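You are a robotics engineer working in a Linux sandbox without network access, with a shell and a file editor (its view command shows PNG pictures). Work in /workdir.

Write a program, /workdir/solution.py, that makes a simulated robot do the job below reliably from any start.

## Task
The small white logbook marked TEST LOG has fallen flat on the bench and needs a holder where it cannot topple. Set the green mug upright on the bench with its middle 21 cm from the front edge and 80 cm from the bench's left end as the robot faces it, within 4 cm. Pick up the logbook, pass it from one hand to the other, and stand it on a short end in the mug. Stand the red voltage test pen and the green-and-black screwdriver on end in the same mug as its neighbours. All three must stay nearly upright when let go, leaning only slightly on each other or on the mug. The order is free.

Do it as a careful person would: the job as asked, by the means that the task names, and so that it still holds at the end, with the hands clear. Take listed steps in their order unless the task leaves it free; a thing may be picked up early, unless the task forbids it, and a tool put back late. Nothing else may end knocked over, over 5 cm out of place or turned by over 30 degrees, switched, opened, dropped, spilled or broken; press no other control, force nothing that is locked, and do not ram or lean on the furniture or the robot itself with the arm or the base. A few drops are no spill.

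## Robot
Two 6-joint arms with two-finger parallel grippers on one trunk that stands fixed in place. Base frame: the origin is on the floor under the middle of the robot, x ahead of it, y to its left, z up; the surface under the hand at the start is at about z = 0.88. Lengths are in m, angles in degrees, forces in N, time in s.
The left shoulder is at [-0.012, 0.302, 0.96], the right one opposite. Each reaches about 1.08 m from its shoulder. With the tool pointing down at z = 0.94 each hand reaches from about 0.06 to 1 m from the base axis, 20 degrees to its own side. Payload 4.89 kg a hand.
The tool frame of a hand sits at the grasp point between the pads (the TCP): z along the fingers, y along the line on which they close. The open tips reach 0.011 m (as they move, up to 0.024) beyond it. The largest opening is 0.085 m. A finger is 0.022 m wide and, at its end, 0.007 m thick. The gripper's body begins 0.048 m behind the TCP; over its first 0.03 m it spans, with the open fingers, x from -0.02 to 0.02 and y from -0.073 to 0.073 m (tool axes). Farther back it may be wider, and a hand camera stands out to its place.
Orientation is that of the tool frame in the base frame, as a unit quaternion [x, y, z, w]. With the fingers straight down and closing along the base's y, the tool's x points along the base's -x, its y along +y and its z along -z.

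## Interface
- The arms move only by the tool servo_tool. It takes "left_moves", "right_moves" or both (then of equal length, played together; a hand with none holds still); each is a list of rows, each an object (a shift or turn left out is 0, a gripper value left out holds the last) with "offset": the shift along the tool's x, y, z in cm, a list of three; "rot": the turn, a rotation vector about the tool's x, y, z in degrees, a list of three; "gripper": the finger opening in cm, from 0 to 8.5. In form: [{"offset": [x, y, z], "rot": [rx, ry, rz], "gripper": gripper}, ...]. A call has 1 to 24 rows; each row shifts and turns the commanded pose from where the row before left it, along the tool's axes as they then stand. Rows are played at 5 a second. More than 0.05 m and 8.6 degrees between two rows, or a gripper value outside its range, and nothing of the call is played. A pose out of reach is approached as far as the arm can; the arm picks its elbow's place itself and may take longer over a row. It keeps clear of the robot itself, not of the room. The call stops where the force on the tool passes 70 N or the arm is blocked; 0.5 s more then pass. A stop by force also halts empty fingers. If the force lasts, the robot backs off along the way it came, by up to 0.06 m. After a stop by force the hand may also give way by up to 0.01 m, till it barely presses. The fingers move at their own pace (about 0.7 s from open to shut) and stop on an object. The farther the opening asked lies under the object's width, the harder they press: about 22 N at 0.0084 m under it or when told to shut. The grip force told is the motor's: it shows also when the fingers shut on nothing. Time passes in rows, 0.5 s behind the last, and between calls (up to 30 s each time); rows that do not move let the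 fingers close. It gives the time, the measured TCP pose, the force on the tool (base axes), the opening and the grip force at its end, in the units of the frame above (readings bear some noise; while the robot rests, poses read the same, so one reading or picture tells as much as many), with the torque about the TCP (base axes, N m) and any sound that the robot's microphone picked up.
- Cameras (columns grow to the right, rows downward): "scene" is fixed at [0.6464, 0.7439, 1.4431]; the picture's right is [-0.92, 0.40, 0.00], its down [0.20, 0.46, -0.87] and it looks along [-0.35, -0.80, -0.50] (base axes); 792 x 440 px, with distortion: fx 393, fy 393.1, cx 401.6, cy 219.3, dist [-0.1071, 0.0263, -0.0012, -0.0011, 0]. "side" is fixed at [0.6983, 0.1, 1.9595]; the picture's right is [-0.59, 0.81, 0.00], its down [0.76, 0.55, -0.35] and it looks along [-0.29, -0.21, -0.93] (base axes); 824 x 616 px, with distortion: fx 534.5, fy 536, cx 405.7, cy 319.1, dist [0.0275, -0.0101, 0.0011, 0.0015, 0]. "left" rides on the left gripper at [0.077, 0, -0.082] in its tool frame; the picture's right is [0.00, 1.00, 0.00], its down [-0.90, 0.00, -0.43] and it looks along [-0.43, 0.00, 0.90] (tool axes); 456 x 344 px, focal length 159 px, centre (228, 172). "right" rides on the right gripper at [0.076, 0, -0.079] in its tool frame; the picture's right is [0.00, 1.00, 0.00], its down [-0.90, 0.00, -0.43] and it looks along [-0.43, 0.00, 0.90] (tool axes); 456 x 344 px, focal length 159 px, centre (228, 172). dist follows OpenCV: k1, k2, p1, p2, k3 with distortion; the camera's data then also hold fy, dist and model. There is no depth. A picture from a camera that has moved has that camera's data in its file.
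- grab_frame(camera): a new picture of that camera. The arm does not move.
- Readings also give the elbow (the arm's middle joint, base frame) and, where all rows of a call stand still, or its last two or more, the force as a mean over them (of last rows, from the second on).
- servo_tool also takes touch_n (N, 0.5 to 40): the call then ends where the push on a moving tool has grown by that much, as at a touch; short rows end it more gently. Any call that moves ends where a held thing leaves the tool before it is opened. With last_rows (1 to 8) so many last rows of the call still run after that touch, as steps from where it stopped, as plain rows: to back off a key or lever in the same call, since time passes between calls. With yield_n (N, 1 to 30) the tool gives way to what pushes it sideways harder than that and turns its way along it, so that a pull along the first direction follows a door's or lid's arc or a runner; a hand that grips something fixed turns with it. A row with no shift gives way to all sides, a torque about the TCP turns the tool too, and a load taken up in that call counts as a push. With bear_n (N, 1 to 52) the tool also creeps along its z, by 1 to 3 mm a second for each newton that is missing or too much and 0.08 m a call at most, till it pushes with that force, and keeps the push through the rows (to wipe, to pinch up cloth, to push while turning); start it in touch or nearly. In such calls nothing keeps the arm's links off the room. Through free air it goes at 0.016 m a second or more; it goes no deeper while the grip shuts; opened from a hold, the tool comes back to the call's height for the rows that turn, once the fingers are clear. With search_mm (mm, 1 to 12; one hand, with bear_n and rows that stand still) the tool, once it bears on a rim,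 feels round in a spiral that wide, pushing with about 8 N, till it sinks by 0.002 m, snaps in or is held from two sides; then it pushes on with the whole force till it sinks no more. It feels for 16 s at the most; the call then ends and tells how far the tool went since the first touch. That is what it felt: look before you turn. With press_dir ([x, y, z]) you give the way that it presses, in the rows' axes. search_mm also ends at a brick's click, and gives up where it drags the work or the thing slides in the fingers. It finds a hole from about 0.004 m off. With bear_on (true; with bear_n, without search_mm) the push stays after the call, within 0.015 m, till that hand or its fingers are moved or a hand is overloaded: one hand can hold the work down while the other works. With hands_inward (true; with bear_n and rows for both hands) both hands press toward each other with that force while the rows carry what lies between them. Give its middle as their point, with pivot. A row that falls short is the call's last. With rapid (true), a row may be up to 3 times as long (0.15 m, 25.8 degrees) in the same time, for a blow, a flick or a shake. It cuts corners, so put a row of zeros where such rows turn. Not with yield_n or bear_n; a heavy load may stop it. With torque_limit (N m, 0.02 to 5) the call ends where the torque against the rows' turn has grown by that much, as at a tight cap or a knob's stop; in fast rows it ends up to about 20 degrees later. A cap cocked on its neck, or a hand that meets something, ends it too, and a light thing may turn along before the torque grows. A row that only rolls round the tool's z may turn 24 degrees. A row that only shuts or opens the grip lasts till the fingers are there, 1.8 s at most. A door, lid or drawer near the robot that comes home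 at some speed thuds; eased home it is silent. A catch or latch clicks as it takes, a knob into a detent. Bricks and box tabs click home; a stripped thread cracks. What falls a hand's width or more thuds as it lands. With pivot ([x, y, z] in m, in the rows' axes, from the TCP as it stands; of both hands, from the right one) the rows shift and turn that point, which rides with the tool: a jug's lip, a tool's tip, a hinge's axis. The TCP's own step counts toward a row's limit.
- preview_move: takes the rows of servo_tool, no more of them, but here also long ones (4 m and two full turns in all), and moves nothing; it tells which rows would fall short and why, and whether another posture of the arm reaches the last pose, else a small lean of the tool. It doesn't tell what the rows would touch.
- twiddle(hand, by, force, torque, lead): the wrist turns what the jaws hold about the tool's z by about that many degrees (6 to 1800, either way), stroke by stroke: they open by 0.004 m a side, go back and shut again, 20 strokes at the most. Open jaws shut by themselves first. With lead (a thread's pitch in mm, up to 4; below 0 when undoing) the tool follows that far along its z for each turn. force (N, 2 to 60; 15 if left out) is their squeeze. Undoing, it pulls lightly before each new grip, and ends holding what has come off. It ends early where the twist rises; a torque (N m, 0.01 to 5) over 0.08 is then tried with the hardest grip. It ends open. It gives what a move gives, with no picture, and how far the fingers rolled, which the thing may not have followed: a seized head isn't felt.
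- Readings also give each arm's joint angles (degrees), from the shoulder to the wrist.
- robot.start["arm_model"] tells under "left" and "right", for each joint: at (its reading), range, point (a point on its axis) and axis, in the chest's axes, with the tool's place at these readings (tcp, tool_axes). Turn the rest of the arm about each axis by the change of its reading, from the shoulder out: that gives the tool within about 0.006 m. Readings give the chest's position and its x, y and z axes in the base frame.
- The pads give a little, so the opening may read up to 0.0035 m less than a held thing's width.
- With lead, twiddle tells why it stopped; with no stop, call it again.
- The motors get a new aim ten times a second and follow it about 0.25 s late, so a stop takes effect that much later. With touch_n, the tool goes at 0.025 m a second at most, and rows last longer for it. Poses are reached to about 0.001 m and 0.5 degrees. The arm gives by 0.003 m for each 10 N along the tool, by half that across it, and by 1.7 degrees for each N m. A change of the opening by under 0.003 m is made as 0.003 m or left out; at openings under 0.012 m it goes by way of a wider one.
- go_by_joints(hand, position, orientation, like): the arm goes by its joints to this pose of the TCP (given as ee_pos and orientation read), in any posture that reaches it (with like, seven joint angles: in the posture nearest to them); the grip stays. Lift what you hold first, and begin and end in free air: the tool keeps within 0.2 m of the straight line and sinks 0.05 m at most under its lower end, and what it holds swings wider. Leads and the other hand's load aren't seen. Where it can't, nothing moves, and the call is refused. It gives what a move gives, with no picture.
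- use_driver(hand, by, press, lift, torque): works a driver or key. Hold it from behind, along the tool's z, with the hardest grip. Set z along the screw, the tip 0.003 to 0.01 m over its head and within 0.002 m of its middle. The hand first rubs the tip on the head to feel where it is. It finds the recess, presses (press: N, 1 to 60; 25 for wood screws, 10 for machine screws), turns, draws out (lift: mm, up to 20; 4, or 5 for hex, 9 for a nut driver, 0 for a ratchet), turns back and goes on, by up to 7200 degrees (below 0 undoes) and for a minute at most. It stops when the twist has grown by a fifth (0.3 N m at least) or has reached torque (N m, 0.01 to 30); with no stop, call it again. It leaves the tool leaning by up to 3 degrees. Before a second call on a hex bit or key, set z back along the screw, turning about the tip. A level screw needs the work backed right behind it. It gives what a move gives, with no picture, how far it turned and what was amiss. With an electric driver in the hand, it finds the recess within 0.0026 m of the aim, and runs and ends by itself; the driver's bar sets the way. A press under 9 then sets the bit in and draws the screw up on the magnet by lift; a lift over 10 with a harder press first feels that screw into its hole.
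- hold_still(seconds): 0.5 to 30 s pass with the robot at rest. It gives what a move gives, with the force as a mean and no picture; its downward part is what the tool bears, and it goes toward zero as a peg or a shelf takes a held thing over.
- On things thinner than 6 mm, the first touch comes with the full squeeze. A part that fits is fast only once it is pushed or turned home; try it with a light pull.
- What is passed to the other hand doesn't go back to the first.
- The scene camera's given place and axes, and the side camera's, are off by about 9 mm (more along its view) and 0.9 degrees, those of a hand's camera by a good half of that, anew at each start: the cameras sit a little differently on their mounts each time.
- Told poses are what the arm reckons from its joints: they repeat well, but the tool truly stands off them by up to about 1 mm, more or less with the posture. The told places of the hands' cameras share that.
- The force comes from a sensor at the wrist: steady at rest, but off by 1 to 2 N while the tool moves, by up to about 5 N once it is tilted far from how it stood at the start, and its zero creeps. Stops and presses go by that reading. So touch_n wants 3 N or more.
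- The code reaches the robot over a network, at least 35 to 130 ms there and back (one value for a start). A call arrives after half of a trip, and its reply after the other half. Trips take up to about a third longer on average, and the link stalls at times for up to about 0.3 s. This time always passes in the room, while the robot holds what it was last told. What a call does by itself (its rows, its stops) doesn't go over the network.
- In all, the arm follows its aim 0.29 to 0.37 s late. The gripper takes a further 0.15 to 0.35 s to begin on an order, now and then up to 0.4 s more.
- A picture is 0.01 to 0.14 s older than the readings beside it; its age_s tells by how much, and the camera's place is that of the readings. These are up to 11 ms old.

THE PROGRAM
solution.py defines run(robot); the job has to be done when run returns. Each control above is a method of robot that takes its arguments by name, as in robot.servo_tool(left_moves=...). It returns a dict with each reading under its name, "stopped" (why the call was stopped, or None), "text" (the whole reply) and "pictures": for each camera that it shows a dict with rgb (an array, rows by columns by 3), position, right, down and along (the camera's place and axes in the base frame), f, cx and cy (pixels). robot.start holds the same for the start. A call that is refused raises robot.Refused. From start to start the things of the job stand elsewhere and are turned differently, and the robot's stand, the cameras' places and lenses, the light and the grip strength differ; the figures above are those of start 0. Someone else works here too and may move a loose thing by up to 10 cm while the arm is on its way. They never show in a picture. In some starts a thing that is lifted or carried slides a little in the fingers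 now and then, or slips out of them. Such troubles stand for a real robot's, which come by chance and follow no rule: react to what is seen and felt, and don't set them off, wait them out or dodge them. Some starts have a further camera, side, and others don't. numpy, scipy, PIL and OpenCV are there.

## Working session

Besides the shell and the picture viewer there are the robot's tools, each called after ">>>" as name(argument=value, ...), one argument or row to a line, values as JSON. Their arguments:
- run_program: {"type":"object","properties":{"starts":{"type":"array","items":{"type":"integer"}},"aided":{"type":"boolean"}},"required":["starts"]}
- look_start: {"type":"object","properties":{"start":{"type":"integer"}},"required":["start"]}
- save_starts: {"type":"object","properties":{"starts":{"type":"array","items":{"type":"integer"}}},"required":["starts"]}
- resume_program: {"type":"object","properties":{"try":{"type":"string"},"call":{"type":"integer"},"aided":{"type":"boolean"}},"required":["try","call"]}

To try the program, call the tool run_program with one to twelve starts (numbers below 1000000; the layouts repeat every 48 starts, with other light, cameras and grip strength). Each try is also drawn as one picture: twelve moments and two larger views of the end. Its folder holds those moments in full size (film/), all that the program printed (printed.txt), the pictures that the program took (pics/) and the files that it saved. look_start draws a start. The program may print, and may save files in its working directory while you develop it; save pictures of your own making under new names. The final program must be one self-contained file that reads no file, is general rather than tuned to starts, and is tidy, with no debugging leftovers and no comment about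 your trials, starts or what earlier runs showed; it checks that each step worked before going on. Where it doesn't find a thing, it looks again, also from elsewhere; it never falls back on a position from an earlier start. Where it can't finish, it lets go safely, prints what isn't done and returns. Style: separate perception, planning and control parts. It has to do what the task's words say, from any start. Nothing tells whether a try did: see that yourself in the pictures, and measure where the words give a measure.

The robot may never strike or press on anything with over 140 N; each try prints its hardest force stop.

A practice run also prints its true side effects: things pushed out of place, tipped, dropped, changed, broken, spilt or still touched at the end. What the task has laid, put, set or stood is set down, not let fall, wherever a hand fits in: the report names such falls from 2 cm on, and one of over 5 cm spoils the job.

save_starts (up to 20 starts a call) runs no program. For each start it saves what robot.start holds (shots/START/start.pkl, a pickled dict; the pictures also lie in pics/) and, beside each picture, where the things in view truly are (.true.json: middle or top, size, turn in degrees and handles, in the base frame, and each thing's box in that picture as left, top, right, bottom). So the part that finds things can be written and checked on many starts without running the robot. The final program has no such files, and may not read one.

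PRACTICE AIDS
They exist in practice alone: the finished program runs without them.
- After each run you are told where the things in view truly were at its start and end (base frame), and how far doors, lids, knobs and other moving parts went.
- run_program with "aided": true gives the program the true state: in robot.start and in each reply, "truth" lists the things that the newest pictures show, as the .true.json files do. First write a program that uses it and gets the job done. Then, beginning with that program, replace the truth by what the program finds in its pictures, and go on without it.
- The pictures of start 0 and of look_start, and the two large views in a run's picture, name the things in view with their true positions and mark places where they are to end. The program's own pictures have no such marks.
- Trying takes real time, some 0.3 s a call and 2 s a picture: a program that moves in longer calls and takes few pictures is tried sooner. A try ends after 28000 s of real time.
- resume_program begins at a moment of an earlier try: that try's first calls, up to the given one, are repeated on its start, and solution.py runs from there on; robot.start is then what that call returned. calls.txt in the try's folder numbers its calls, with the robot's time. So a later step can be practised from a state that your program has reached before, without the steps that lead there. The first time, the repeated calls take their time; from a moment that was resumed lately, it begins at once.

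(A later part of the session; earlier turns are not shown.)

```bash
cd /workdir && cat src/b_perception.py
```

```text
# =============================================================================
# Perception
# =============================================================================

def ramp(value, low, high):
    return np.clip((value - low) / (high - low), 0.0, 1.0)


class Grid:
    """A level raster: rows run along x, columns along y."""

    def __init__(self, x_span, y_span, step):
        self.origin = np.array([x_span[0], y_span[0]])
        self.step = step
        self.shape = (round((x_span[1] - x_span[0]) / step), round((y_span[1] - y_span[0]) / step))

    def place(self, cells):
        return self.origin + self.step * np.asarray(cells)


class View:
    """A hand camera's picture, with its geometry and its paints told apart against the bench's colour."""

    def __init__(self, picture, mount, grippers=()):
        self.grippers = list(grippers)
        self.rgb = picture["rgb"].astype(np.float32)
        self.told_position = np.array(picture["position"], dtype=float)
        told = np.column_stack([picture["right"], picture["down"], picture["along"]])
        self.told_axes = Rotation.from_matrix(told).as_matrix()
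        self.lens = np.array([[picture["f"], 0.0, picture["cx"] - 0.5],
                              [0.0, picture["f"], picture["cy"] - 0.5], [0.0, 0.0, 1.0]])
        self.set_mount(mount)
        self._sort_paints()

    def set_mount(self, mount):
        """Correct the told pose by a shift and a turn in the camera's own axes."""
        self.position = self.told_position + self.told_axes @ mount[:3]
        self.axes = self.told_axes @ turn(mount[3:6])

    def project(self, points):
        rays = (points - self.position) @ self.axes @ self.lens.T
        return rays[..., :2] / np.maximum(rays[..., 2:], 1e-3)

    def rays(self, pixels):
        return np.column_stack([pixels, np.ones(len(pixels))]) @ np.linalg.inv(self.lens).T @ self.axes.T

    def on_level(self, pixels, z):
        rays = self.rays(pixels)
        return self.position + rays * (z - self.position[2]) / rays[:, 2:]

    def shows(self, pixels, border=1):
        height, width = self.rgb.shape[:2]
        return np.all((pixels >= border) & (pixels <= [width - 1 - border, height - 1 - border]), axis=-1)

    @staticmethod
    def read(image, pixels):
        """The image's values at an array of pixels of one or two dimensions."""
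        table = np.atleast_2d(pixels[..., 0]), np.atleast_2d(pixels[..., 1])
        values = cv2.remap(image, *(half.astype(np.float32) for half in table), cv2.INTER_LINEAR)
        return values.reshape(pixels.shape[:-1] + image.shape[2:])

    def from_above(self, image, grid, z):
        """The image as it falls on a level plane; zero where the camera does not see."""
        corner = np.append(grid.origin, z) - self.position
        to_pixels = self.lens @ self.axes.T @ np.column_stack([[0.0, grid.step, 0.0], [grid.step, 0.0, 0.0], corner])
        flat = cv2.warpPerspective(image.astype(np.float32), to_pixels, grid.shape[::-1],
                                   flags=cv2.INTER_LINEAR | cv2.WARP_INVERSE_MAP)
        rows, columns = np.ogrid[:grid.shape[0], :grid.shape[1]]
        flat[to_pixels[2] @ [0, 0, 1] + to_pixels[2, 0] * columns + to_pixels[2, 1] * rows < 0.02] = 0.0
        return flat

    def _bench_colour(self, smooth):
        """The usual colour of the bright pixels that look at the bench within the arms' reach."""
        pixels = np.mgrid[0:smooth.shape[1]:6, 0:smooth.shape[0]:6].reshape(2, -1).T
        spots = self.on_level(pixels, BENCH_Z)
        near = (self.rays(pixels)[:, 2] < 0.0) & (np.abs(spots[:, 0] - 0.55) < 0.15) & (np.abs(spots[:, 1]) < 0.7)
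        colours = smooth[pixels[:, 1], pixels[:, 0]]
        colours = colours[near] if near.sum() > 50 else colours
        colours = colours[colours.sum(axis=1) >= 0.75 * np.percentile(colours.sum(axis=1), 75)]
        warmth = colours[:, 0] / (colours[:, 1] + 1.0)
        return np.median(colours[warmth <= np.percentile(warmth, 30) + 0.03], axis=0)

    def _sort_paints(self):
        smooth = cv2.GaussianBlur(self.rgb, (0, 0), 0.8)
        bench = self._bench_colour(smooth)
        ratio = np.log((smooth + 10.0) / (bench + 10.0))
        red, blue, light = ratio[..., 0] - ratio[..., 1], ratio[..., 2] - ratio[..., 1], ratio.mean(axis=2)
        self.tone = (smooth / bench).astype(np.float32)
        green = ramp(-red, 0.05, 0.14) * ramp(-blue, 0.06, 0.16)
        warm = ramp(red + 0.2 * blue, 0.012, 0.032) * ramp(-red, -0.22, -0.15)
        paints = {
            "green": green,
            "red": ramp(red, 0.22, 0.42) * ramp(blue, -0.45, -0.3),
            "dark": ramp(-light, 0.45, 0.7) * ramp(red, -0.08, -0.02) * ramp(-red, -0.3, -0.2),
            "pale": warm * ramp(light, -0.85, -0.65),
            "bright": ramp(light, 0.04, 0.12),
            "lining": ramp(red - 0.2 * blue, 0.008, 0.03) * ramp(-red, -0.3, -0.2) * ramp(light, -1.5, -1.2),
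        }
        self.paint = {name: image.astype(np.float32) for name, image in paints.items()}
        self.bare = self._bare_bench(red, blue, light)

    @staticmethod
    def _bare_bench(red, blue, light):
        """Pixels that show the empty bench top, its shadows and small stains included."""
        shade = np.minimum(light, 0.0)
        other = (np.abs(red + 0.02 * shade) > 0.036 - 0.02 * shade) | (blue > 0.05) | (blue < -0.06 + 0.2 * shade)
        other |= (light < -0.55) | (light > 0.2)
        other = cv2.morphologyEx(other.astype(np.uint8), cv2.MORPH_CLOSE, np.ones((3, 3), np.uint8))
        _, labels, stats, _ = cv2.connectedComponentsWithStats(other)
        large = stats[:, cv2.CC_STAT_AREA] > 70
        large[0] = False
        return ~large[labels]


# ----------------------------------------------------------------------------- camera mounts

def bench_texture(view, grid, z):
    """Stains and scratches of the bare bench seen from above, and where they are valid."""
    inner = cv2.erode(view.bare.astype(np.uint8), np.ones((7, 7), np.uint8), borderValue=0)
    valid = (view.from_above(inner, grid, z) > 0.99).astype(np.float32)
    grey = view.from_above(np.log(view.rgb.mean(axis=2) + 10.0), grid, z) * valid
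    fine, coarse = (cv2.GaussianBlur(grey, (0, 0), blur) / (cv2.GaussianBlur(valid, (0, 0), blur) + 1e-6)
                    for blur in (1.2, 5.0))
    return (fine - coarse) * valid, valid.astype(np.uint8)


def peak_offset(before, top, after):
    """Where the parabola through three samples peaks, relative to the middle one."""
    return np.clip(0.5 * (after - before) / np.maximum(2.0 * top - before - after, 1e-9), -1.0, 1.0)


def match_bench_marks(views, grid, z, reach, half=12):
    """Rows of (first view, second view, pixel in the first, pixel in the second)."""
    textures, valids = zip(*(bench_texture(view, grid, z) for view in views))
    valids = [cv2.erode(valid, np.ones((2 * half - 5, 2 * half - 5), np.uint8)) for valid in valids]
    wide = half + reach
    matches = []
    for first, texture in enumerate(textures):
        mask = np.pad(valids[first][wide:-wide, wide:-wide], wide)
        marks = cv2.goodFeaturesToTrack(texture, 40, 0.01, 15, mask=mask, blockSize=13)
        for column, row in ([] if marks is None else marks.reshape(-1, 2).astype(int)):
            patch = texture[row - half:row + half + 1, column - half:column + half + 1]
            for second, other in enumerate(textures):
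                if second == first or not valids[second][row, column]:
                    continue
                area = other[row - wide:row + wide + 1, column - wide:column + wide + 1]
                score = cv2.matchTemplate(area, patch, cv2.TM_CCOEFF_NORMED)
                _, top, _, (j, i) = cv2.minMaxLoc(score)
                if top < 0.7 or min(i, j) == 0 or max(i, j) == 2 * reach:
                    continue
                found = (row + i - reach + peak_offset(*score[i - 1:i + 2, j]),
                         column + j - reach + peak_offset(*score[i, j - 1:j + 2]))
                matches.append([first, second, *views[first].project(np.append(grid.place((row, column)), z)),
                                *views[second].project(np.append(grid.place(found), z))])
    return np.array(matches).reshape(-1, 6)


def calibrate_mount(views, spot):
    """How a camera sits on its hand, from views of one patch of bench; None if they share too few marks."""
    grid = Grid((spot[0] - 0.25, spot[0] + 0.22), (spot[1] - 0.32, spot[1] + 0.32), 0.001)
    spread = np.array([0.005, 0.005, 0.008, 0.6, 0.6, 0.6, 0.001])
    guess = np.zeros(7)

    def misfit(values, matches):
        gaps = np.zeros((len(matches), 3))
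        for index, view in enumerate(views):
            view.set_mount(values)
            first, second = matches[:, 0] == index, matches[:, 1] == index
            gaps[first] += view.on_level(matches[first, 2:4], BENCH_Z + values[6])
            gaps[second] -= view.on_level(matches[second, 4:6], BENCH_Z + values[6])
        return np.concatenate([gaps[:, :2].ravel() / 0.0007, values / spread])

    for reach in (20, 6):
        for view in views:
            view.set_mount(guess)
        matches = match_bench_marks(views, grid, BENCH_Z + guess[6], reach)
        if len(matches) < 40:
            return None
        for loss in ("soft_l1", "cauchy"):
            guess = least_squares(misfit, guess, loss=loss, x_scale=spread, args=(matches,)).x
    return guess[:6] if np.median(np.abs(misfit(guess, matches))) < 1.5 else None


# ----------------------------------------------------------------------------- the bench

@dataclass
class Bench:
    corner: np.ndarray      # the front left corner
    yaw: float              # heading from the front edge toward the back

    def spot(self, from_front, from_left, height=0.0):
        return self.corner + from_front * heading(self.yaw) + from_left * heading(self.yaw - 90.0) + height * UP

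    def depth(self, points):
        return (points - self.corner) @ heading(self.yaw)


def find_bench(views):
    """The bench's front edge and left end, or None if the views do not show both."""
    grid = Grid((0.15, 0.65), (-0.6, 1.3), 0.002)
    bare = np.max([view.from_above(view.bare, grid, BENCH_Z) for view in views], axis=0) > 0.5
    seen = np.max([view.from_above(np.ones_like(view.bare), grid, BENCH_Z) for view in views], axis=0) > 0.5
    bare = cv2.morphologyEx(bare.astype(np.uint8), cv2.MORPH_OPEN, np.ones((9, 9), np.uint8))
    count, labels, stats, _ = cv2.connectedComponentsWithStats(bare, connectivity=4)
    if count < 2:
        return None
    top = labels == 1 + np.argmax(stats[1:, cv2.CC_STAT_AREA])
    columns = np.flatnonzero(top.any(axis=0))
    front = grid.place(np.column_stack([top[:, columns].argmax(axis=0) - 0.5, columns]))
    line = least_squares(lambda p: p[0] + p[1] * front[:, 1] - front[:, 0], [np.median(front[:, 0]), 0.0],
                         loss="cauchy", f_scale=0.004)
    if (np.abs(line.fun) < 0.008).sum() * grid.step < 0.6:
        return None
    yaw = -np.degrees(np.arctan(line.x[1]))
    origin = np.array([line.x[0], 0.0, BENCH_Z])
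    rows = np.flatnonzero(top.any(axis=1))
    ends = np.column_stack([rows, grid.shape[1] - top[rows, ::-1].argmax(axis=1)])
    depth = (grid.place(ends) - origin[:2]) @ heading(yaw)[:2]
    ends = ends[(depth > 0.01) & (depth < 0.12)]
    if len(ends) < 20 or seen[ends[:, 0], np.minimum(ends[:, 1] + 15, grid.shape[1] - 1)].mean() < 0.5:
        return None
    left = np.percentile((grid.place(ends) - origin[:2]) @ heading(yaw + 90.0)[:2], 75)
    return Bench(origin + left * heading(yaw + 90.0), yaw)


def outline_mask(view, shape, frame):
    """The pixels that a thing covers, with a rim for its shadow and its thin ends."""
    mask = np.zeros(view.bare.shape, np.uint8)
    for part in shape.parts:
        points = apply(frame, part.corners)
        if ((points - view.position) @ view.axes[:, 2]).min() > 0.03:
            cv2.fillConvexPoly(mask, cv2.convexHull(view.project(points).round().astype(np.int32)), 1)
    return cv2.dilate(mask, np.ones((7, 7), np.uint8)) > 0


class Clutter:
    """Space above the bench that no view has shown to be empty, the things of the job left out."""

    LEVELS = np.arange(0.0, 0.13, 0.01)
    DEPTH = 0.5

    def __init__(self, bench):
        left = bench.corner[1]
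        self.grid = Grid((bench.corner[0] + 0.015, bench.corner[0] + self.DEPTH), (left - 1.8, left), 0.005)
        self.free = np.zeros((len(self.LEVELS), *self.grid.shape), bool)

    def carve(self, views, things):
        for view in views:
            empty = np.any([view.bare, *(outline_mask(view, *thing) for thing in things.items())], axis=0)
            empty = cv2.morphologyEx(empty.astype(np.uint8), cv2.MORPH_OPEN, np.ones((11, 11), np.uint8))
            for layer, level in zip(self.free, self.LEVELS):
                layer |= view.from_above(empty, self.grid, BENCH_Z + level) > 0.9

    def points(self, below=np.inf):
        """The unseen cells that hang together with the bench, the overhangs of round bodies included."""
        solid = ~self.free[self.LEVELS < below]
        for level in range(1, len(solid)):
            under = solid[level - 1].astype(np.uint8)
            solid[level] &= (cv2.dilate(under, np.ones((5, 5), np.uint8)) if level < 3 else under) > 0
        cells = np.argwhere(solid)
        return np.column_stack([self.grid.place(cells[:, 1:]), BENCH_Z + 0.005 + self.LEVELS[cells[:, 0]]])


# ----------------------------------------------------------------------------- fitting shapes

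def hidden_by(part, frame, eye, points):
    """Which points the part hides from the eye."""
    inverse = np.linalg.inv(frame)
    eye, points = apply(inverse, eye), apply(inverse, points)
    start = part.planes[:, :3] @ eye + part.planes[:, 3] + 0.0004
    slope = (points - eye) @ part.planes[:, :3].T
    crossing = -start / np.where(np.abs(slope) < 1e-12, 1e-12, slope)
    enter = np.where(slope < 0.0, crossing, 0.0).max(axis=1)
    leave = np.where(slope < 0.0, 1.0, crossing).min(axis=1)
    return (enter > 0.0) & (enter < np.minimum(leave, 0.995))


def in_sight(view, points, things, own_part=None):
    """Which points the view shows, past the grippers and the given (shape, pose) pairs."""
    visible = view.shows(view.project(points), border=4)
    for shape, frame in [*things, *view.grippers]:
        for part in shape.parts:
            if part is not own_part:
                visible &= ~hidden_by(part, frame, view.position, points)
    return visible


def outline_samples(view, part, frame, things, spacing=2.5):
    """Visible points on a part's outline, in the thing's frame, with their outward normals in the picture."""
    corners = apply(frame, part.corners)
    if ((corners - view.position) @ view.axes[:, 2]).min() < 0.02:
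        return np.zeros((0, 3)), np.zeros((0, 2))
    pixels = view.project(corners)
    loop = cv2.convexHull(pixels.astype(np.float32), returnPoints=False).ravel()
    following = np.roll(loop, -1)
    sides = pixels[following] - pixels[loop]
    lengths = np.maximum(np.linalg.norm(sides, axis=1), 1e-9)
    ends = np.cumsum(lengths)
    along = np.linspace(0.0, ends[-1], int(np.clip(ends[-1] / spacing, 8, 200)), endpoint=False)
    side = np.searchsorted(ends, along, side="right")
    share = (1.0 - (ends[side] - along) / lengths[side])[:, None]
    points = (1.0 - share) * part.corners[loop[side]] + share * part.corners[following[side]]
    normals = sides[side, ::-1] * [1.0, -1.0] / lengths[side, None]
    visible = in_sight(view, apply(frame, points), things, part)
    return points[visible], normals[visible]


def find_edges(view, paint, pixels, normals, reach):
    """How far along each normal the paint ends, and whether it clearly does."""
    steps = np.arange(-reach - 2.0, reach + 2.1, 0.5)
    lines = pixels[:, None] + steps[:, None] * normals[:, None]
    tone, member = view.read(view.tone, lines), view.read(view.paint[paint], lines)
    change = (tone[:, 5:-3] - tone[:, 3:-5])
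    grey = change.mean(axis=2, keepdims=True)
    contrast = np.sqrt(grey[..., 0] ** 2 + 4.0 * ((change - grey) ** 2).sum(axis=2))
    border = np.maximum(member[:, :-8], member[:, 1:-7]) * (1.0 - np.minimum(member[:, 8:], member[:, 7:-1]))
    peaks = (contrast[:, 1:-1] >= contrast[:, :-2]) & (contrast[:, 1:-1] >= contrast[:, 2:])
    offsets = steps[5:-5]
    score = peaks * border[:, 1:-1] * np.sqrt(ramp(contrast[:, 1:-1], 0.01, 0.08))
    best = (score * (1.0 - 0.3 * (offsets / reach) ** 2)).argmax(axis=1)
    rows = np.arange(len(pixels))
    refined = offsets[best] + 0.5 * peak_offset(*(contrast[rows, best + k] for k in range(3)))
    return refined, score[rows, best] > 0.25


@dataclass
class Fit:
    frame: np.ndarray
    support: float       # the share of the visible outline that was found where it should be


def fit_shape(shape, views, guess, spread, about=0.0, others=(), reaches=(10, 6, 3, 3)):
    """Move a shape until its outline meets the edges in the views.

    `spread` is how far it may be from the guess: shifts along and turns about its own
    axes, the turns taken at the height `about`. `others` are (shape, pose) pairs that may hide it.
    """
    spread = np.asarray(spread, dtype=float)
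    pivot = pose([0.0, 0.0, -about])

    def placed(values):
        change = values * spread
        return guess @ pivot @ pose(change[:3], turn(change[3:])) @ np.linalg.inv(pivot)

    def misses(values, edges):
        frame = placed(values)
        return np.concatenate([np.einsum("ij,ij->i", view.project(apply(frame, points)), normals) - wanted
                               for view, points, normals, wanted in edges])

    values, support = np.zeros(6), 0.0
    for reach in reaches:
        frame = placed(values)
        edges, looked = [], 0
        for view, part in itertools.product(views, [part for part in shape.parts if part.paint]):
            points, normals = outline_samples(view, part, frame, [*others, (shape, frame)])
            if len(points):
                pixels = view.project(apply(frame, points))
                offsets, clear = find_edges(view, part.paint, pixels, normals, reach)
                wanted = np.einsum("ij,ij->i", pixels, normals) + offsets
                edges.append((view, points[clear], normals[clear], wanted[clear]))
                looked += len(points)
        if sum(len(edge[1]) for edge in edges) < 8:
            return Fit(frame, 0.0)
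        slack = max(0.7, reach / 4.0)

        def cost(trial):
            miss = misses(trial, edges) / slack
            return np.concatenate([0.5 * np.sign(miss) * np.sqrt(np.log1p(miss ** 2)), trial])

        values = least_squares(cost, values, max_nfev=12).x
        support = (np.abs(misses(values, edges)) < 1.2).sum() / looked
    return Fit(placed(values), support)


# ----------------------------------------------------------------------------- finding things

def lying_template(shape, yaw, step):
    """Per paint, a kernel that sums to one where the thing lies about the kernel's middle."""
    size = int((shape.length / 2.0 + 0.03) / step)
    cells = np.mgrid[-size:size + 1, -size:size + 1].transpose(1, 2, 0) * step
    height = shape.length / 2.0 - cells @ heading(yaw)[:2]
    across = np.abs(cells @ heading(yaw + 90.0)[:2])

    def patch(low, high, width):
        return ((height >= low) & (height <= high) & (across <= width / 2.0)).astype(np.float32)

    low, high = shape.marks[0][1], shape.marks[-1][2]
    around = patch(low - 0.024, high + 0.024, shape.width + 0.04) - patch(low - 0.012, high + 0.012, shape.width + 0.018)
    kernels = {paint: -around / around.sum() for paint, *_ in shape.marks}
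    for paint, *extent in shape.marks:
        inside = patch(*extent)
        kernels[paint] = kernels[paint] + inside / inside.sum() / len(shape.marks)
    return kernels


def lying_candidates(shape, view, bench, count=3):
    """Poses at which the thing may lie flat on the bench, the likeliest first."""
    left = bench.corner[1]
    grid = Grid((bench.corner[0] - 0.06, bench.corner[0] + 0.56),
                (max(view.position[1] - 0.6, left - 1.8), min(view.position[1] + 0.6, left)), 0.004)
    maps = {paint: view.from_above(view.paint[paint], grid, BENCH_Z + 0.7 * shape.thickness)
            for paint, *_ in shape.marks}
    yaws = np.arange(0.0, 360.0 if len(shape.marks) > 1 else 180.0, 7.5)
    scores = np.array([sum(cv2.filter2D(maps[paint], -1, kernel, borderType=cv2.BORDER_CONSTANT)
                           for paint, kernel in lying_template(shape, yaw, grid.step).items()) for yaw in yaws])
    best = scores.max(axis=0)
    candidates = []
    while len(candidates) < count and best.max() > 0.35:
        row, column = np.unravel_index(best.argmax(), best.shape)
        candidates.append(shape.lying(grid.place((row, column)), yaws[scores[:, row, column].argmax()]))
        best[max(row - 12, 0):row + 13, max(column - 12, 0):column + 13] = 0.0
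    return candidates


def paint_along(views, paint, frame, low, high, across=0.0, lift=0.0):
    """The mean of a paint on a line along a thing, over the views that show the line."""
    points = apply(frame, [[lift, across, -height] for height in np.linspace(low, high, 9)])
    values = [view.read(view.paint[paint], view.project(points)).mean()
              for view in views if view.shows(view.project(points)).all()]
    return np.mean(values) if values else 0.0


def tip_first(views, frame):
    """The pen's pose with the white tip as its foot."""
    def tip_whiteness(option):
        beside = np.mean([paint_along(views, "bright", option, 0.005, 0.024, across) for across in (-0.012, 0.012)])
        return paint_along(views, "bright", option, 0.005, 0.024, lift=0.002) - 0.5 * beside

    return max((frame, reversed_end(PEN, frame)), key=tip_whiteness)


def fit_lying(shape, views, guess, others=(), reaches=(10, 6, 3, 3)):
    return fit_shape(shape, views, guess, [0.0005, 0.02, 0.02, 20.0, 0.05, 0.05], shape.balance, others, reaches)


def find_lying(shape, views, bench):
    """The best supported pose of a thing lying flat on the bench, or None."""
    fits = []
    for view in views:
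        for guess in lying_candidates(shape, view, bench):
            fit = fit_lying(shape, [view], guess, reaches=(5, 3, 3))
            paints = [paint_along([view], paint, fit.frame, low, high, across * width, 0.4 * shape.thickness)
                      for paint, low, high, width in shape.marks for across in (-0.35, 0.35)]
            fits.append(Fit(fit.frame, fit.support * min(1.0, np.mean(paints) / 0.6)))
    fits = [fit for fit in fits if fit.support > 0.5]
    if not fits:
        return None

    def agrees(one, other):
        return np.linalg.norm(shape.point(one.frame, shape.balance) - shape.point(other.frame, shape.balance)) < 0.04

    best = max(fits, key=lambda one: one.support + 0.3 * sum(other.support for other in fits if agrees(one, other)))
    frame = fit_lying(shape, views, best.frame, reaches=(4, 3)).frame
    return tip_first(views, frame) if shape is PEN else frame


def mug_candidates(view, bench, count=3):
    """Places at which the mug may stand: a green wall under a mouth that is not green."""
    grid = Grid((bench.corner[0], bench.corner[0] + 0.5), (view.position[1] - 0.55, view.position[1] + 0.55), 0.006)
    feet = grid.place(np.argwhere(np.ones(grid.shape)))
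    feet = np.column_stack([feet, np.full(len(feet), BENCH_Z)])
    toward = (view.position - feet) * [1.0, 1.0, 0.0]
    toward /= np.maximum(np.linalg.norm(toward, axis=1, keepdims=True), 1e-6)
    across = np.cross(UP, toward)

    def mean_paint(paint, offsets):
        offsets = np.array(offsets)
        points = feet[:, None] + offsets[:, :1] * toward[:, None] + offsets[:, 1:2] * across[:, None] + offsets[:, 2:] * UP
        return view.read(view.paint[paint], view.project(points)).mean(axis=1)

    wall = [[*MUG_RADIUS * heading(angle)[:2], height] for angle in (-40, -20, 0, 20, 40) for height in (0.015, 0.045, 0.075)]
    mouth = [[*0.024 * heading(angle)[:2], MUG_HEIGHT] for angle in range(0, 360, 45)]
    beside = [[0.0, side * 0.052, height] for side in (-1, 1) for height in (0.01, 0.05, 0.09)]
    score = mean_paint("green", wall) * mean_paint("lining", mouth) - 0.7 * mean_paint("green", beside)
    places = []
    while len(places) < count and score.max() > 0.35:
        places.append(feet[score.argmax()])
        score[np.linalg.norm(feet - places[-1], axis=1) < 0.06] = 0.0
    return places


def fit_mug(views, guess, others=(), reaches=(10, 6, 3, 3)):
    fit = fit_shape(MUG, views, guess, [0.02, 0.02, 0.001, 0.02, 0.02, 0.0], others=others, reaches=reaches)
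    return Fit(mug_pose(fit.frame[:3, 3], yaw_of(guess)), fit.support)


def find_handle(views, place):
    """The heading of the mug's handle: the one whose visible arc is green."""
    yaws = np.arange(0.0, 360.0, 5.0)
    points = np.vstack([apply(mug_pose(place, yaw), MUG_HANDLE) for yaw in yaws])
    score = np.zeros(len(points))
    for view in views:
        pixels = view.project(points)
        beyond = view.position + 3.0 * (points - view.position)
        clear = view.shows(pixels) & ~hidden_by(MUG.parts[0], mug_pose(place, 0.0), view.position, beyond)
        green, bare = view.read(view.paint["green"], pixels), view.read(view.bare.astype(np.float32), pixels)
        score += clear * (green - 0.5 * bare)
    score = score.reshape(len(yaws), -1).sum(axis=1)
    return yaws[np.argmax(score + np.roll(score, 1) + np.roll(score, -1))]


def find_mug(views, bench):
    """The best supported pose of the mug standing on the bench, or None."""
    fits = [fit_mug([view], mug_pose(place, 0.0), reaches=(5, 3, 3))
            for view in views for place in mug_candidates(view, bench)]
    best = max(fits, key=lambda fit: fit.support, default=None)
    if best is None or best.support < 0.45:
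        return None
    place = fit_mug(views, best.frame, reaches=(4, 3)).frame[:3, 3]
    return mug_pose(place, find_handle(views, place))


def find(shape, views, bench):
    return find_mug(views, bench) if shape is MUG else find_lying(shape, views, bench)


def fit_held(shape, views, guess, others):
    """A held thing's pose: between the pads it can slide along its length and swing about their axis."""
    pivot = pose([0.0, 0.0, -shape.hold])
    starts = [guess @ pivot @ pose([0.0, 0.0, slide], turn([0.0, swing, 0.0])) @ np.linalg.inv(pivot)
              for slide, swing in ((0.0, 0.0), (0.0, -9.0), (0.0, 9.0), (0.012, 0.0), (0.0, -20.0), (0.0, 20.0))]
    best = Fit(guess, 0.0)
    for start in starts:
        fit = fit_shape(shape, views, start, [0.002, 0.0007, 0.008, 0.8, 6.0, 0.8], shape.hold, others)
        best = max(best, fit, key=lambda one: one.support)
        if best.support > 0.7:
            break
    return best


def fit_standing(shape, views, guess, others):
    """The pose of a thing that stands on its foot, from the part of it that shows."""
    leans = [(0.0, 0.0), *((size * heading(way))[:2] for size in (9.0, 20.0) for way in range(0, 360, 45))]
    best = Fit(guess, 0.0)
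    for lean in leans:
        start = guess @ pose(rotation=turn([*lean, 0.0]))
        fit = fit_shape(shape, views, start, [0.003, 0.003, 0.001, 5.0, 5.0, 8.0], 0.0, others, reaches=(6, 3, 3))
        best = max(best, fit, key=lambda one: one.support)
        if best.support > 0.6:
            break
    return best
```

```bash
cd /workdir && cat src/c_planning.py src/d_control.py
```

```text
# =============================================================================
# Planning
# =============================================================================

def unit(vectors):
    return vectors / np.maximum(np.linalg.norm(vectors, axis=-1, keepdims=True), 1e-9)


def angle_about(axis, start, end):
    return np.arctan2(np.sum(np.cross(start, end) * axis, axis=-1), np.sum(start * end, axis=-1))


class Arm:
    """An arm's kinematics in the posture it starts in: elbow up, wrist down."""

    LEAST_REACH = 0.24
    LINK_RADII = (0.075, 0.06, 0.06, 0.05, 0.05, 0.05, 0.045)
    BEADS_PER_LINK = (3, 9, 3, 9, 3, 3, 3)

    def __init__(self, model, chest):
        moving = np.any(model["axis"], axis=1)
        points = apply(chest, np.array(model["point"])[moving])
        joint_axes = np.array(model["axis"])[moving] @ chest[:3, :3].T
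        tool = chest @ pose(model["tcp"], np.transpose(model["tool_axes"]))
        self.limits = np.array(model["range"])[moving] + [3.0, -3.0]
        self.base = points[0]
        normal = unit(np.cross(UP, tool[:3, 3] - self.base))
        normal = joint_axes[1] * np.sign(joint_axes[1] @ normal)
        self.offsets = (points[[1, 2, 4]] - self.base) @ normal
        self.upper, self.fore = np.linalg.norm(np.cross(points[2:4] - points[1:3], normal), axis=1)
        self.wrist_length = abs((points[5] - points[4]) @ joint_axes[4])
        self.hand_length = (tool[:3, 3] - points[4]) @ tool[:3, 2]
        angles, own_axes, _, _ = self._posture(tool[None])
        self.signs = np.sign(np.sum(own_axes[0] * joint_axes, axis=1))
        self.zero = np.array(model["at"])[moving] - self.signs * angles[0]

    def _posture(self, tools):
        """Per tool pose: the turn at each joint, the joints' axes, the arm's corners, and whether it reaches."""
        tool_x, tool_z = tools[:, :3, 0], tools[:, :3, 2]
        wrist = tools[:, :3, 3] - self.hand_length * tool_z
        x, y, _ = (wrist - self.base).T
        swing = np.arctan2(y, x) - np.arcsin(np.clip(self.offsets[2] / np.hypot(x, y), -1.0, 1.0))
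        ahead = np.column_stack([np.cos(swing), np.sin(swing), np.zeros(len(tools))])
        up, normal = np.broadcast_to(UP, ahead.shape), np.cross(UP, ahead)
        link = unit(np.cross(tool_z, normal))
        end = wrist - self.wrist_length * link
        out, high = np.sum((end - self.base) * ahead, axis=1), end[:, 2] - self.base[2]
        stretch = (out ** 2 + high ** 2 - self.upper ** 2 - self.fore ** 2) / (2.0 * self.upper * self.fore)
        bend = np.arccos(np.clip(stretch, -1.0, 1.0))
        rise = np.arctan2(high, out) + np.arctan2(self.fore * np.sin(bend), self.upper + self.fore * np.cos(bend))
        upper, fore = (np.cos(slope)[:, None] * ahead + np.sin(slope)[:, None] * up for slope in (rise, rise - bend))
        angles = np.column_stack([swing, -rise, bend, angle_about(normal, fore, link),
                                  angle_about(link, normal, tool_z), angle_about(tool_z, link, tool_x)])
        shoulder = self.base + self.offsets[0] * normal
        elbow = self.base + self.offsets[1] * normal + self.upper * upper
        corners = [self.base + 0.0 * up, shoulder, shoulder + self.upper * upper, elbow, elbow + self.fore * fore,
                   end, wrist + 0.015 * link, wrist + 0.1 * tool_z]
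        reaches = (stretch < 0.94) & (np.hypot(x, y) > self.LEAST_REACH) & (np.abs(np.sum(normal * tool_z, axis=1)) < 0.95)
        return np.degrees(angles), np.stack([up, normal, normal, normal, link, tool_z], axis=1), corners, reaches

    def can_follow(self, tools):
        angles, _, _, reaches = self._posture(np.asarray(tools))
        middle = self.limits.mean(axis=1)
        joints = middle + wrapped(self.zero + self.signs * angles - middle)
        within = (joints >= self.limits[:, 0]) & (joints <= self.limits[:, 1])
        return bool(reaches.all() and within.all() and np.all(np.abs(np.diff(joints, axis=0)) < 25.0))

    def beads(self, tools):
        """Spheres that cover the links: their middles per tool pose, and their radii."""
        corners = self._posture(np.asarray(tools))[2]
        middles = [np.linspace(start, end, count, axis=1)
                   for start, end, count in zip(corners, corners[1:], self.BEADS_PER_LINK)]
        return np.concatenate(middles, axis=1), np.repeat(self.LINK_RADII, self.BEADS_PER_LINK)


class Space:
    """What an arm has to keep clear of: things and clutter as points, the other arm, and the back of the bench."""

    FAR = 0.04
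    BACK_HEIGHT = 0.42

    def __init__(self, bench, points, other_beads):
        self.bench = bench
        self.tree = cKDTree(points)
        self.middles, self.radii = other_beads

    def gaps(self, points, radii=0.0):
        """Per row of spheres, the least distance from anything but the bench top."""
        gaps = self.tree.query(points, distance_upper_bound=self.FAR + np.max(radii))[0]
        centres = points.mean(axis=1)
        extent = np.linalg.norm(points - centres[:, None], axis=2).max()
        near = cdist(centres, self.middles).min(axis=0) < extent + self.radii + self.FAR + np.max(radii)
        if near.any():
            to_arm = cdist(points.reshape(-1, 3), self.middles[near]) - self.radii[near]
            gaps = np.minimum(gaps, to_arm.min(axis=1).reshape(gaps.shape))
        if self.bench:
            to_back = np.maximum(Clutter.DEPTH + 0.03 - self.bench.depth(points), points[..., 2] - BENCH_Z - self.BACK_HEIGHT)
            gaps = np.minimum(gaps, to_back)
        return np.minimum((gaps - radii).min(axis=1), self.FAR)


def carried(tools, points):
    """Points of the tool frame at each of the tool poses."""
    tools = np.asarray(tools)
    return points @ tools[:, :3, :3].transpose(0, 2, 1) + tools[:, None, :3, 3]


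def line(start, goal, step=0.02, bend=0.0, long_way=False):
    """Closely spaced poses from start to goal, turning about the vertical the short way or the long way."""
    spin = wrapped(yaw_of(goal) - yaw_of(start))
    if long_way:
        spin -= np.copysign(360.0, spin)
    rest = turn_vector(start[:3, :3].T @ turn(-spin * UP) @ goal[:3, :3])
    shift = goal[:3, 3] - start[:3, 3]
    length = max(np.hypot(np.linalg.norm(shift), np.pi * bend), np.hypot(spin, np.linalg.norm(rest)) / 175.0)
    shares = np.linspace(0.0, 1.0, int(length / step) + 2)[:, None]
    path = np.tile(np.eye(4), (len(shares), 1, 1))
    path[:, :3, :3] = turn(shares * spin * UP) @ start[:3, :3] @ turn(shares * rest)
    path[:, :3, 3] = start[:3, 3] + shares * shift + bend * np.sin(np.pi * shares) * unit(np.cross(UP, shift))
    return path


def routes(start, goal):
    """Ways from start to goal, the lower and straighter ones first: up, across with a bend, and down."""
    low, high = sorted((start[2, 3], goal[2, 3]))
    levels = [level for level in low + np.array([0.05, 0.1, 0.16, 0.24, 0.32]) if high + 0.02 < level < 1.36]
    for level, bend, long_way in itertools.product([None, high, *levels], (0.0, 0.06, -0.06, 0.13, -0.13), (False, True)):
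        if level is None:
            yield line(start, goal, bend=bend, long_way=long_way)
        else:
            first, last = (shifted(end, (level - end[2, 3]) * UP) for end in (start, goal))
            yield np.concatenate([line(start, first), line(first, last, bend=bend, long_way=long_way), line(last, goal)])


class Planner:
    """Judges poses and ways of one arm whose hand, with its load, fills the given points of the tool frame."""

    MARGIN = 0.02

    def __init__(self, arm, body, space):
        self.arm, self.body, self.space = arm, body, space

    def _link_gaps(self, tools):
        middles, radii = self.arm.beads(tools)
        over_bench = middles[..., 0] > 0.22 if self.space.bench is None else self.space.bench.depth(middles) > -radii
        above = np.where(over_bench, middles[..., 2] - radii - BENCH_Z, np.inf).min(axis=1)
        return np.minimum(self.space.gaps(middles, radii), above)

    def room(self, tools):
        """The least gap along a short way that may end at the bench top; below zero if the arm cannot go it."""
        if not self.arm.can_follow(tools):
            return -1.0
        return min(self.space.gaps(carried(tools, self.body)).min(), self._link_gaps(tools).min() - 0.01)

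    def route(self, start, goal):
        """A way through free air that is nowhere tighter than its ends make necessary, or None."""
        for path in routes(start, goal):
            if not self.arm.can_follow(path[1:]):
                continue
            points = carried(path, self.body)
            above = points[..., 2].min(axis=1) - BENCH_Z
            gone = np.append(0.0, np.cumsum(np.linalg.norm(np.diff(path[:, :3, 3], axis=0), axis=1)))
            gaps = np.minimum(self.space.gaps(points), self._link_gaps(path))
            needed = np.minimum(np.minimum(gaps[0] + 0.2 * gone, gaps[-1] + 0.2 * (gone[-1] - gone)), self.MARGIN)
            if np.all(gaps > needed - 0.003) and above.min() > min(above[0], above[-1], self.MARGIN) - 0.003:
                return path
        return None


# ----------------------------------------------------------------------------- where a hand goes

HOVER = 0.07


def camera_at(position, yaw, pitch):
    """The tool pose that puts the hand's camera at a position."""
    return pose(position - axes(yaw, pitch) @ CAMERA_PLACE, axes(yaw, pitch))


def backed_off(tool, distance):
    return shifted(tool, -distance * tool[:3, 2])


def side_hold(shape, height, width, slant, flipped=False, sink=0.0):
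    """The tool's pose in a thing's frame when the pads close on its sides at a height.

    The fingers slant toward the foot and reach to just short of the face that the thing lies on.
    """
    rotation = turn([0.0, slant - 90.0, 0.0])
    lowest = np.array([0.002 - sink - shape.thickness / 2.0, 0.0, -height - FINGER_HALF_WIDTH * (np.sign(slant) - slant / 45.0)])
    position = lowest + rotation @ [FINGER_HALF_WIDTH * np.sign(slant), 0.0, -tip_reach(width)]
    return pose(position, rotation @ turn([0.0, 0.0, 180.0 * flipped]))


def rim_hold(bearing, flipped):
    """The tool's pose in the mug's frame when it pinches the rim at a bearing from the handle."""
    position = (MUG_RADIUS - MUG_WALL / 2.0) * heading(bearing) - (MUG_HEIGHT - 0.003) * UP
    return pose(position, turn([0.0, 0.0, bearing + 90.0 + 180.0 * flipped]))


@dataclass(frozen=True)
class Grasp:
    frame: np.ndarray      # the thing's pose
    hold: np.ndarray       # the tool's pose in the thing's frame
    width: float
    cost: float

    @property
    def tool(self):
        return self.frame @ self.hold

    @property
    def opening(self):
        return min(self.width + 0.026, FULL_OPENING)


@dataclass(frozen=True)
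class Seat:
    """A thing's place in the mug. Spots are (toward the bench's back, toward its left) from the mug's axis."""
    entry: tuple
    foot: tuple
    at_rim: tuple


SEATS = {
    LOGBOOK: Seat(entry=(0.0, 0.0), foot=(0.0105, 0.0), at_rim=(0.0105, 0.0)),
    PEN: Seat(entry=(-0.010, 0.010), foot=(-0.0075, 0.0135), at_rim=(-0.004, 0.0215)),
    SCREWDRIVER: Seat(entry=(-0.0135, -0.008), foot=(-0.013, -0.009), at_rim=(-0.011, -0.016)),
}


def standing_pose(bench, mug, foot, height, at_rim=None):
    """A thing upright with its foot at a spot and a height over the mug's floor, or leaning toward a spot."""
    level = np.column_stack([heading(bench.yaw), heading(bench.yaw + 90.0)])
    slope = np.zeros(3) if at_rim is None else level @ np.subtract(at_rim, foot) / (MUG_HEIGHT - MUG_FLOOR)
    rotation = turn(np.degrees(np.cross(UP, slope))) @ axes(bench.yaw + 180.0)
    return pose(mug[:3, 3] + level @ foot + (MUG_FLOOR + height) * UP, rotation)


def approach(tool):
    """The way down to a grasp."""
    return line(shifted(tool, HOVER * UP), tool)


def slanted_grasps(shape, frame):
    """Grasps near the top, from which a lying thing can be stood up."""
    ends = [frame, reversed_end(shape, frame)] if shape is LOGBOOK else [frame]
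    return [Grasp(end, side_hold(shape, shape.hold, shape.hold_width, slant), shape.hold_width, cost)
            for slant, cost in ((45.0, 0.0), (32.0, 0.6)) for end in ends]


def level_grasps(shape, frame):
    """Grasps from above near the balance, to move a lying thing."""
    return [Grasp(frame, side_hold(shape, shape.balance + off, shape.width, slant, flipped), shape.width,
                  abs(slant) / 100.0 + abs(off) * 10.0)
            for off in (0.0, -0.02) for slant in (0.0, -22.0, 22.0) for flipped in (False, True)]


def rim_grasps(shape, frame):
    return [Grasp(frame, rim_hold(bearing, flipped), shape.hold_width, 0.0)
            for bearing in range(60, 301, 30) for flipped in (False, True)]


# =============================================================================
# Control
# =============================================================================

class Rig:
    """The robot with its latest readings."""

    def __init__(self, robot):
        self.robot = robot
        self.reading = robot.start
        chest = pose(robot.start["chest position"], np.transpose(robot.start["chest axes"]))
        self.hands = [Hand(self, name, Arm(robot.start["arm_model"][name], chest)) for name in SIDES]

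    def servo(self, **orders):
        try:
            self.reading = self.robot.servo_tool(**orders)
        except self.robot.Refused as refusal:
            raise Setback(f"a move was refused: {refusal}") from refusal
        for hand in self.hands:
            hand.check_load()
        return self.reading["stopped"]


class Hand:
    """One arm's gripper and camera, and what it holds."""

    ROWS_PER_CALL = 22
    STILL_ROW = {"offset": [0.0, 0.0, 0.0]}

    def __init__(self, rig, name, arm):
        self.rig, self.name, self.arm = rig, name, arm
        self.side = SIDES[name]
        self.mount = np.zeros(6)
        self.load = None      # the shape that is held
        self.grip = None      # its pose in the tool frame

    @property
    def other(self):
        return next(hand for hand in self.rig.hands if hand is not self)

    @property
    def pose(self):
        reading = self.rig.reading
        return pose(reading[f"{self.name}_ee_pos"], Rotation.from_quat(reading[f"{self.name}_orientation"]).as_matrix())

    @property
    def opening(self):
        return float(np.clip(self.rig.reading[f"{self.name}_gripper_width"], 0.0, FULL_OPENING))

    @property
    def load_pose(self):
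        return self.pose @ self.grip

    def tool_for(self, load_pose):
        return load_pose @ np.linalg.inv(self.grip)

    def shape(self, opening=None):
        return gripper(round(1000.0 * (self.opening if opening is None else opening)))

    def body(self, opening=None):
        """The points of the tool frame that the hand and its load fill."""
        own = self.shape(opening).points
        return own if self.load is None else np.vstack([own, apply(self.grip, self.load.points)])

    def look(self):
        picture = self.rig.robot.grab_frame(camera=self.name)["pictures"][self.name]
        return View(picture, self.mount, [(hand.shape(), hand.pose) for hand in self.rig.hands])

    def check_load(self):
        if self.load is not None and self.opening < 0.4 * self.load.hold_width:
            lost, self.load = self.load, None
            raise Dropped(f"the {lost.name} has slipped out of the {self.name} hand")

    def _play(self, poses, opening=None, touch=None):
        """Go through the poses, one a row. True if a touch ended the move."""
        for first in range(0, len(poses), self.ROWS_PER_CALL):
            stretch = [self.pose, *poses[first:first + self.ROWS_PER_CALL]]
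            steps = [np.linalg.inv(before) @ after for before, after in zip(stretch, stretch[1:])]
            rows = [{"offset": (100.0 * step[:3, 3]).tolist(), "rot": turn_vector(step[:3, :3]).tolist()} for step in steps]
            if opening is not None:
                rows[0]["gripper"] = 100.0 * opening
            orders = {f"{self.name}_moves": rows + [self.STILL_ROW] * 2}
            stopped = self.rig.servo(**orders, **({"touch_n": touch} if touch else {}))
            if stopped and touch:
                return True
            if stopped or np.linalg.norm(self.pose[:3, 3] - stretch[-1][:3, 3]) > 0.01:
                raise Setback(f"the {self.name} arm did not get through: {stopped}")
        return False

    def follow(self, path, opening=None):
        self._play([*path[2:-1:2], path[-1]], opening)

    def move(self, goal):
        self.follow(line(self.pose, goal))

    def feel(self, goal, touch=4.0, step=0.005):
        """Go slowly straight to the goal. True if something was touched on the way."""
        return self._play(line(self.pose, goal, step=step)[1:], touch=touch)

    def open(self, opening):
        self.load = None
        self.rig.servo(**{f"{self.name}_moves": [{"gripper": 100.0 * min(opening, FULL_OPENING)}]})

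    def close_on(self, shape, grip, width):
        """Shut the fingers. True if they stopped at about the expected width."""
        self.rig.servo(**{f"{self.name}_moves": [{"gripper": 0.0}]})
        if self.opening < max(0.5 * width, width - 0.007) or self.opening > width + 0.007:
            return False
        self.load, self.grip = shape, grip
        return True
```

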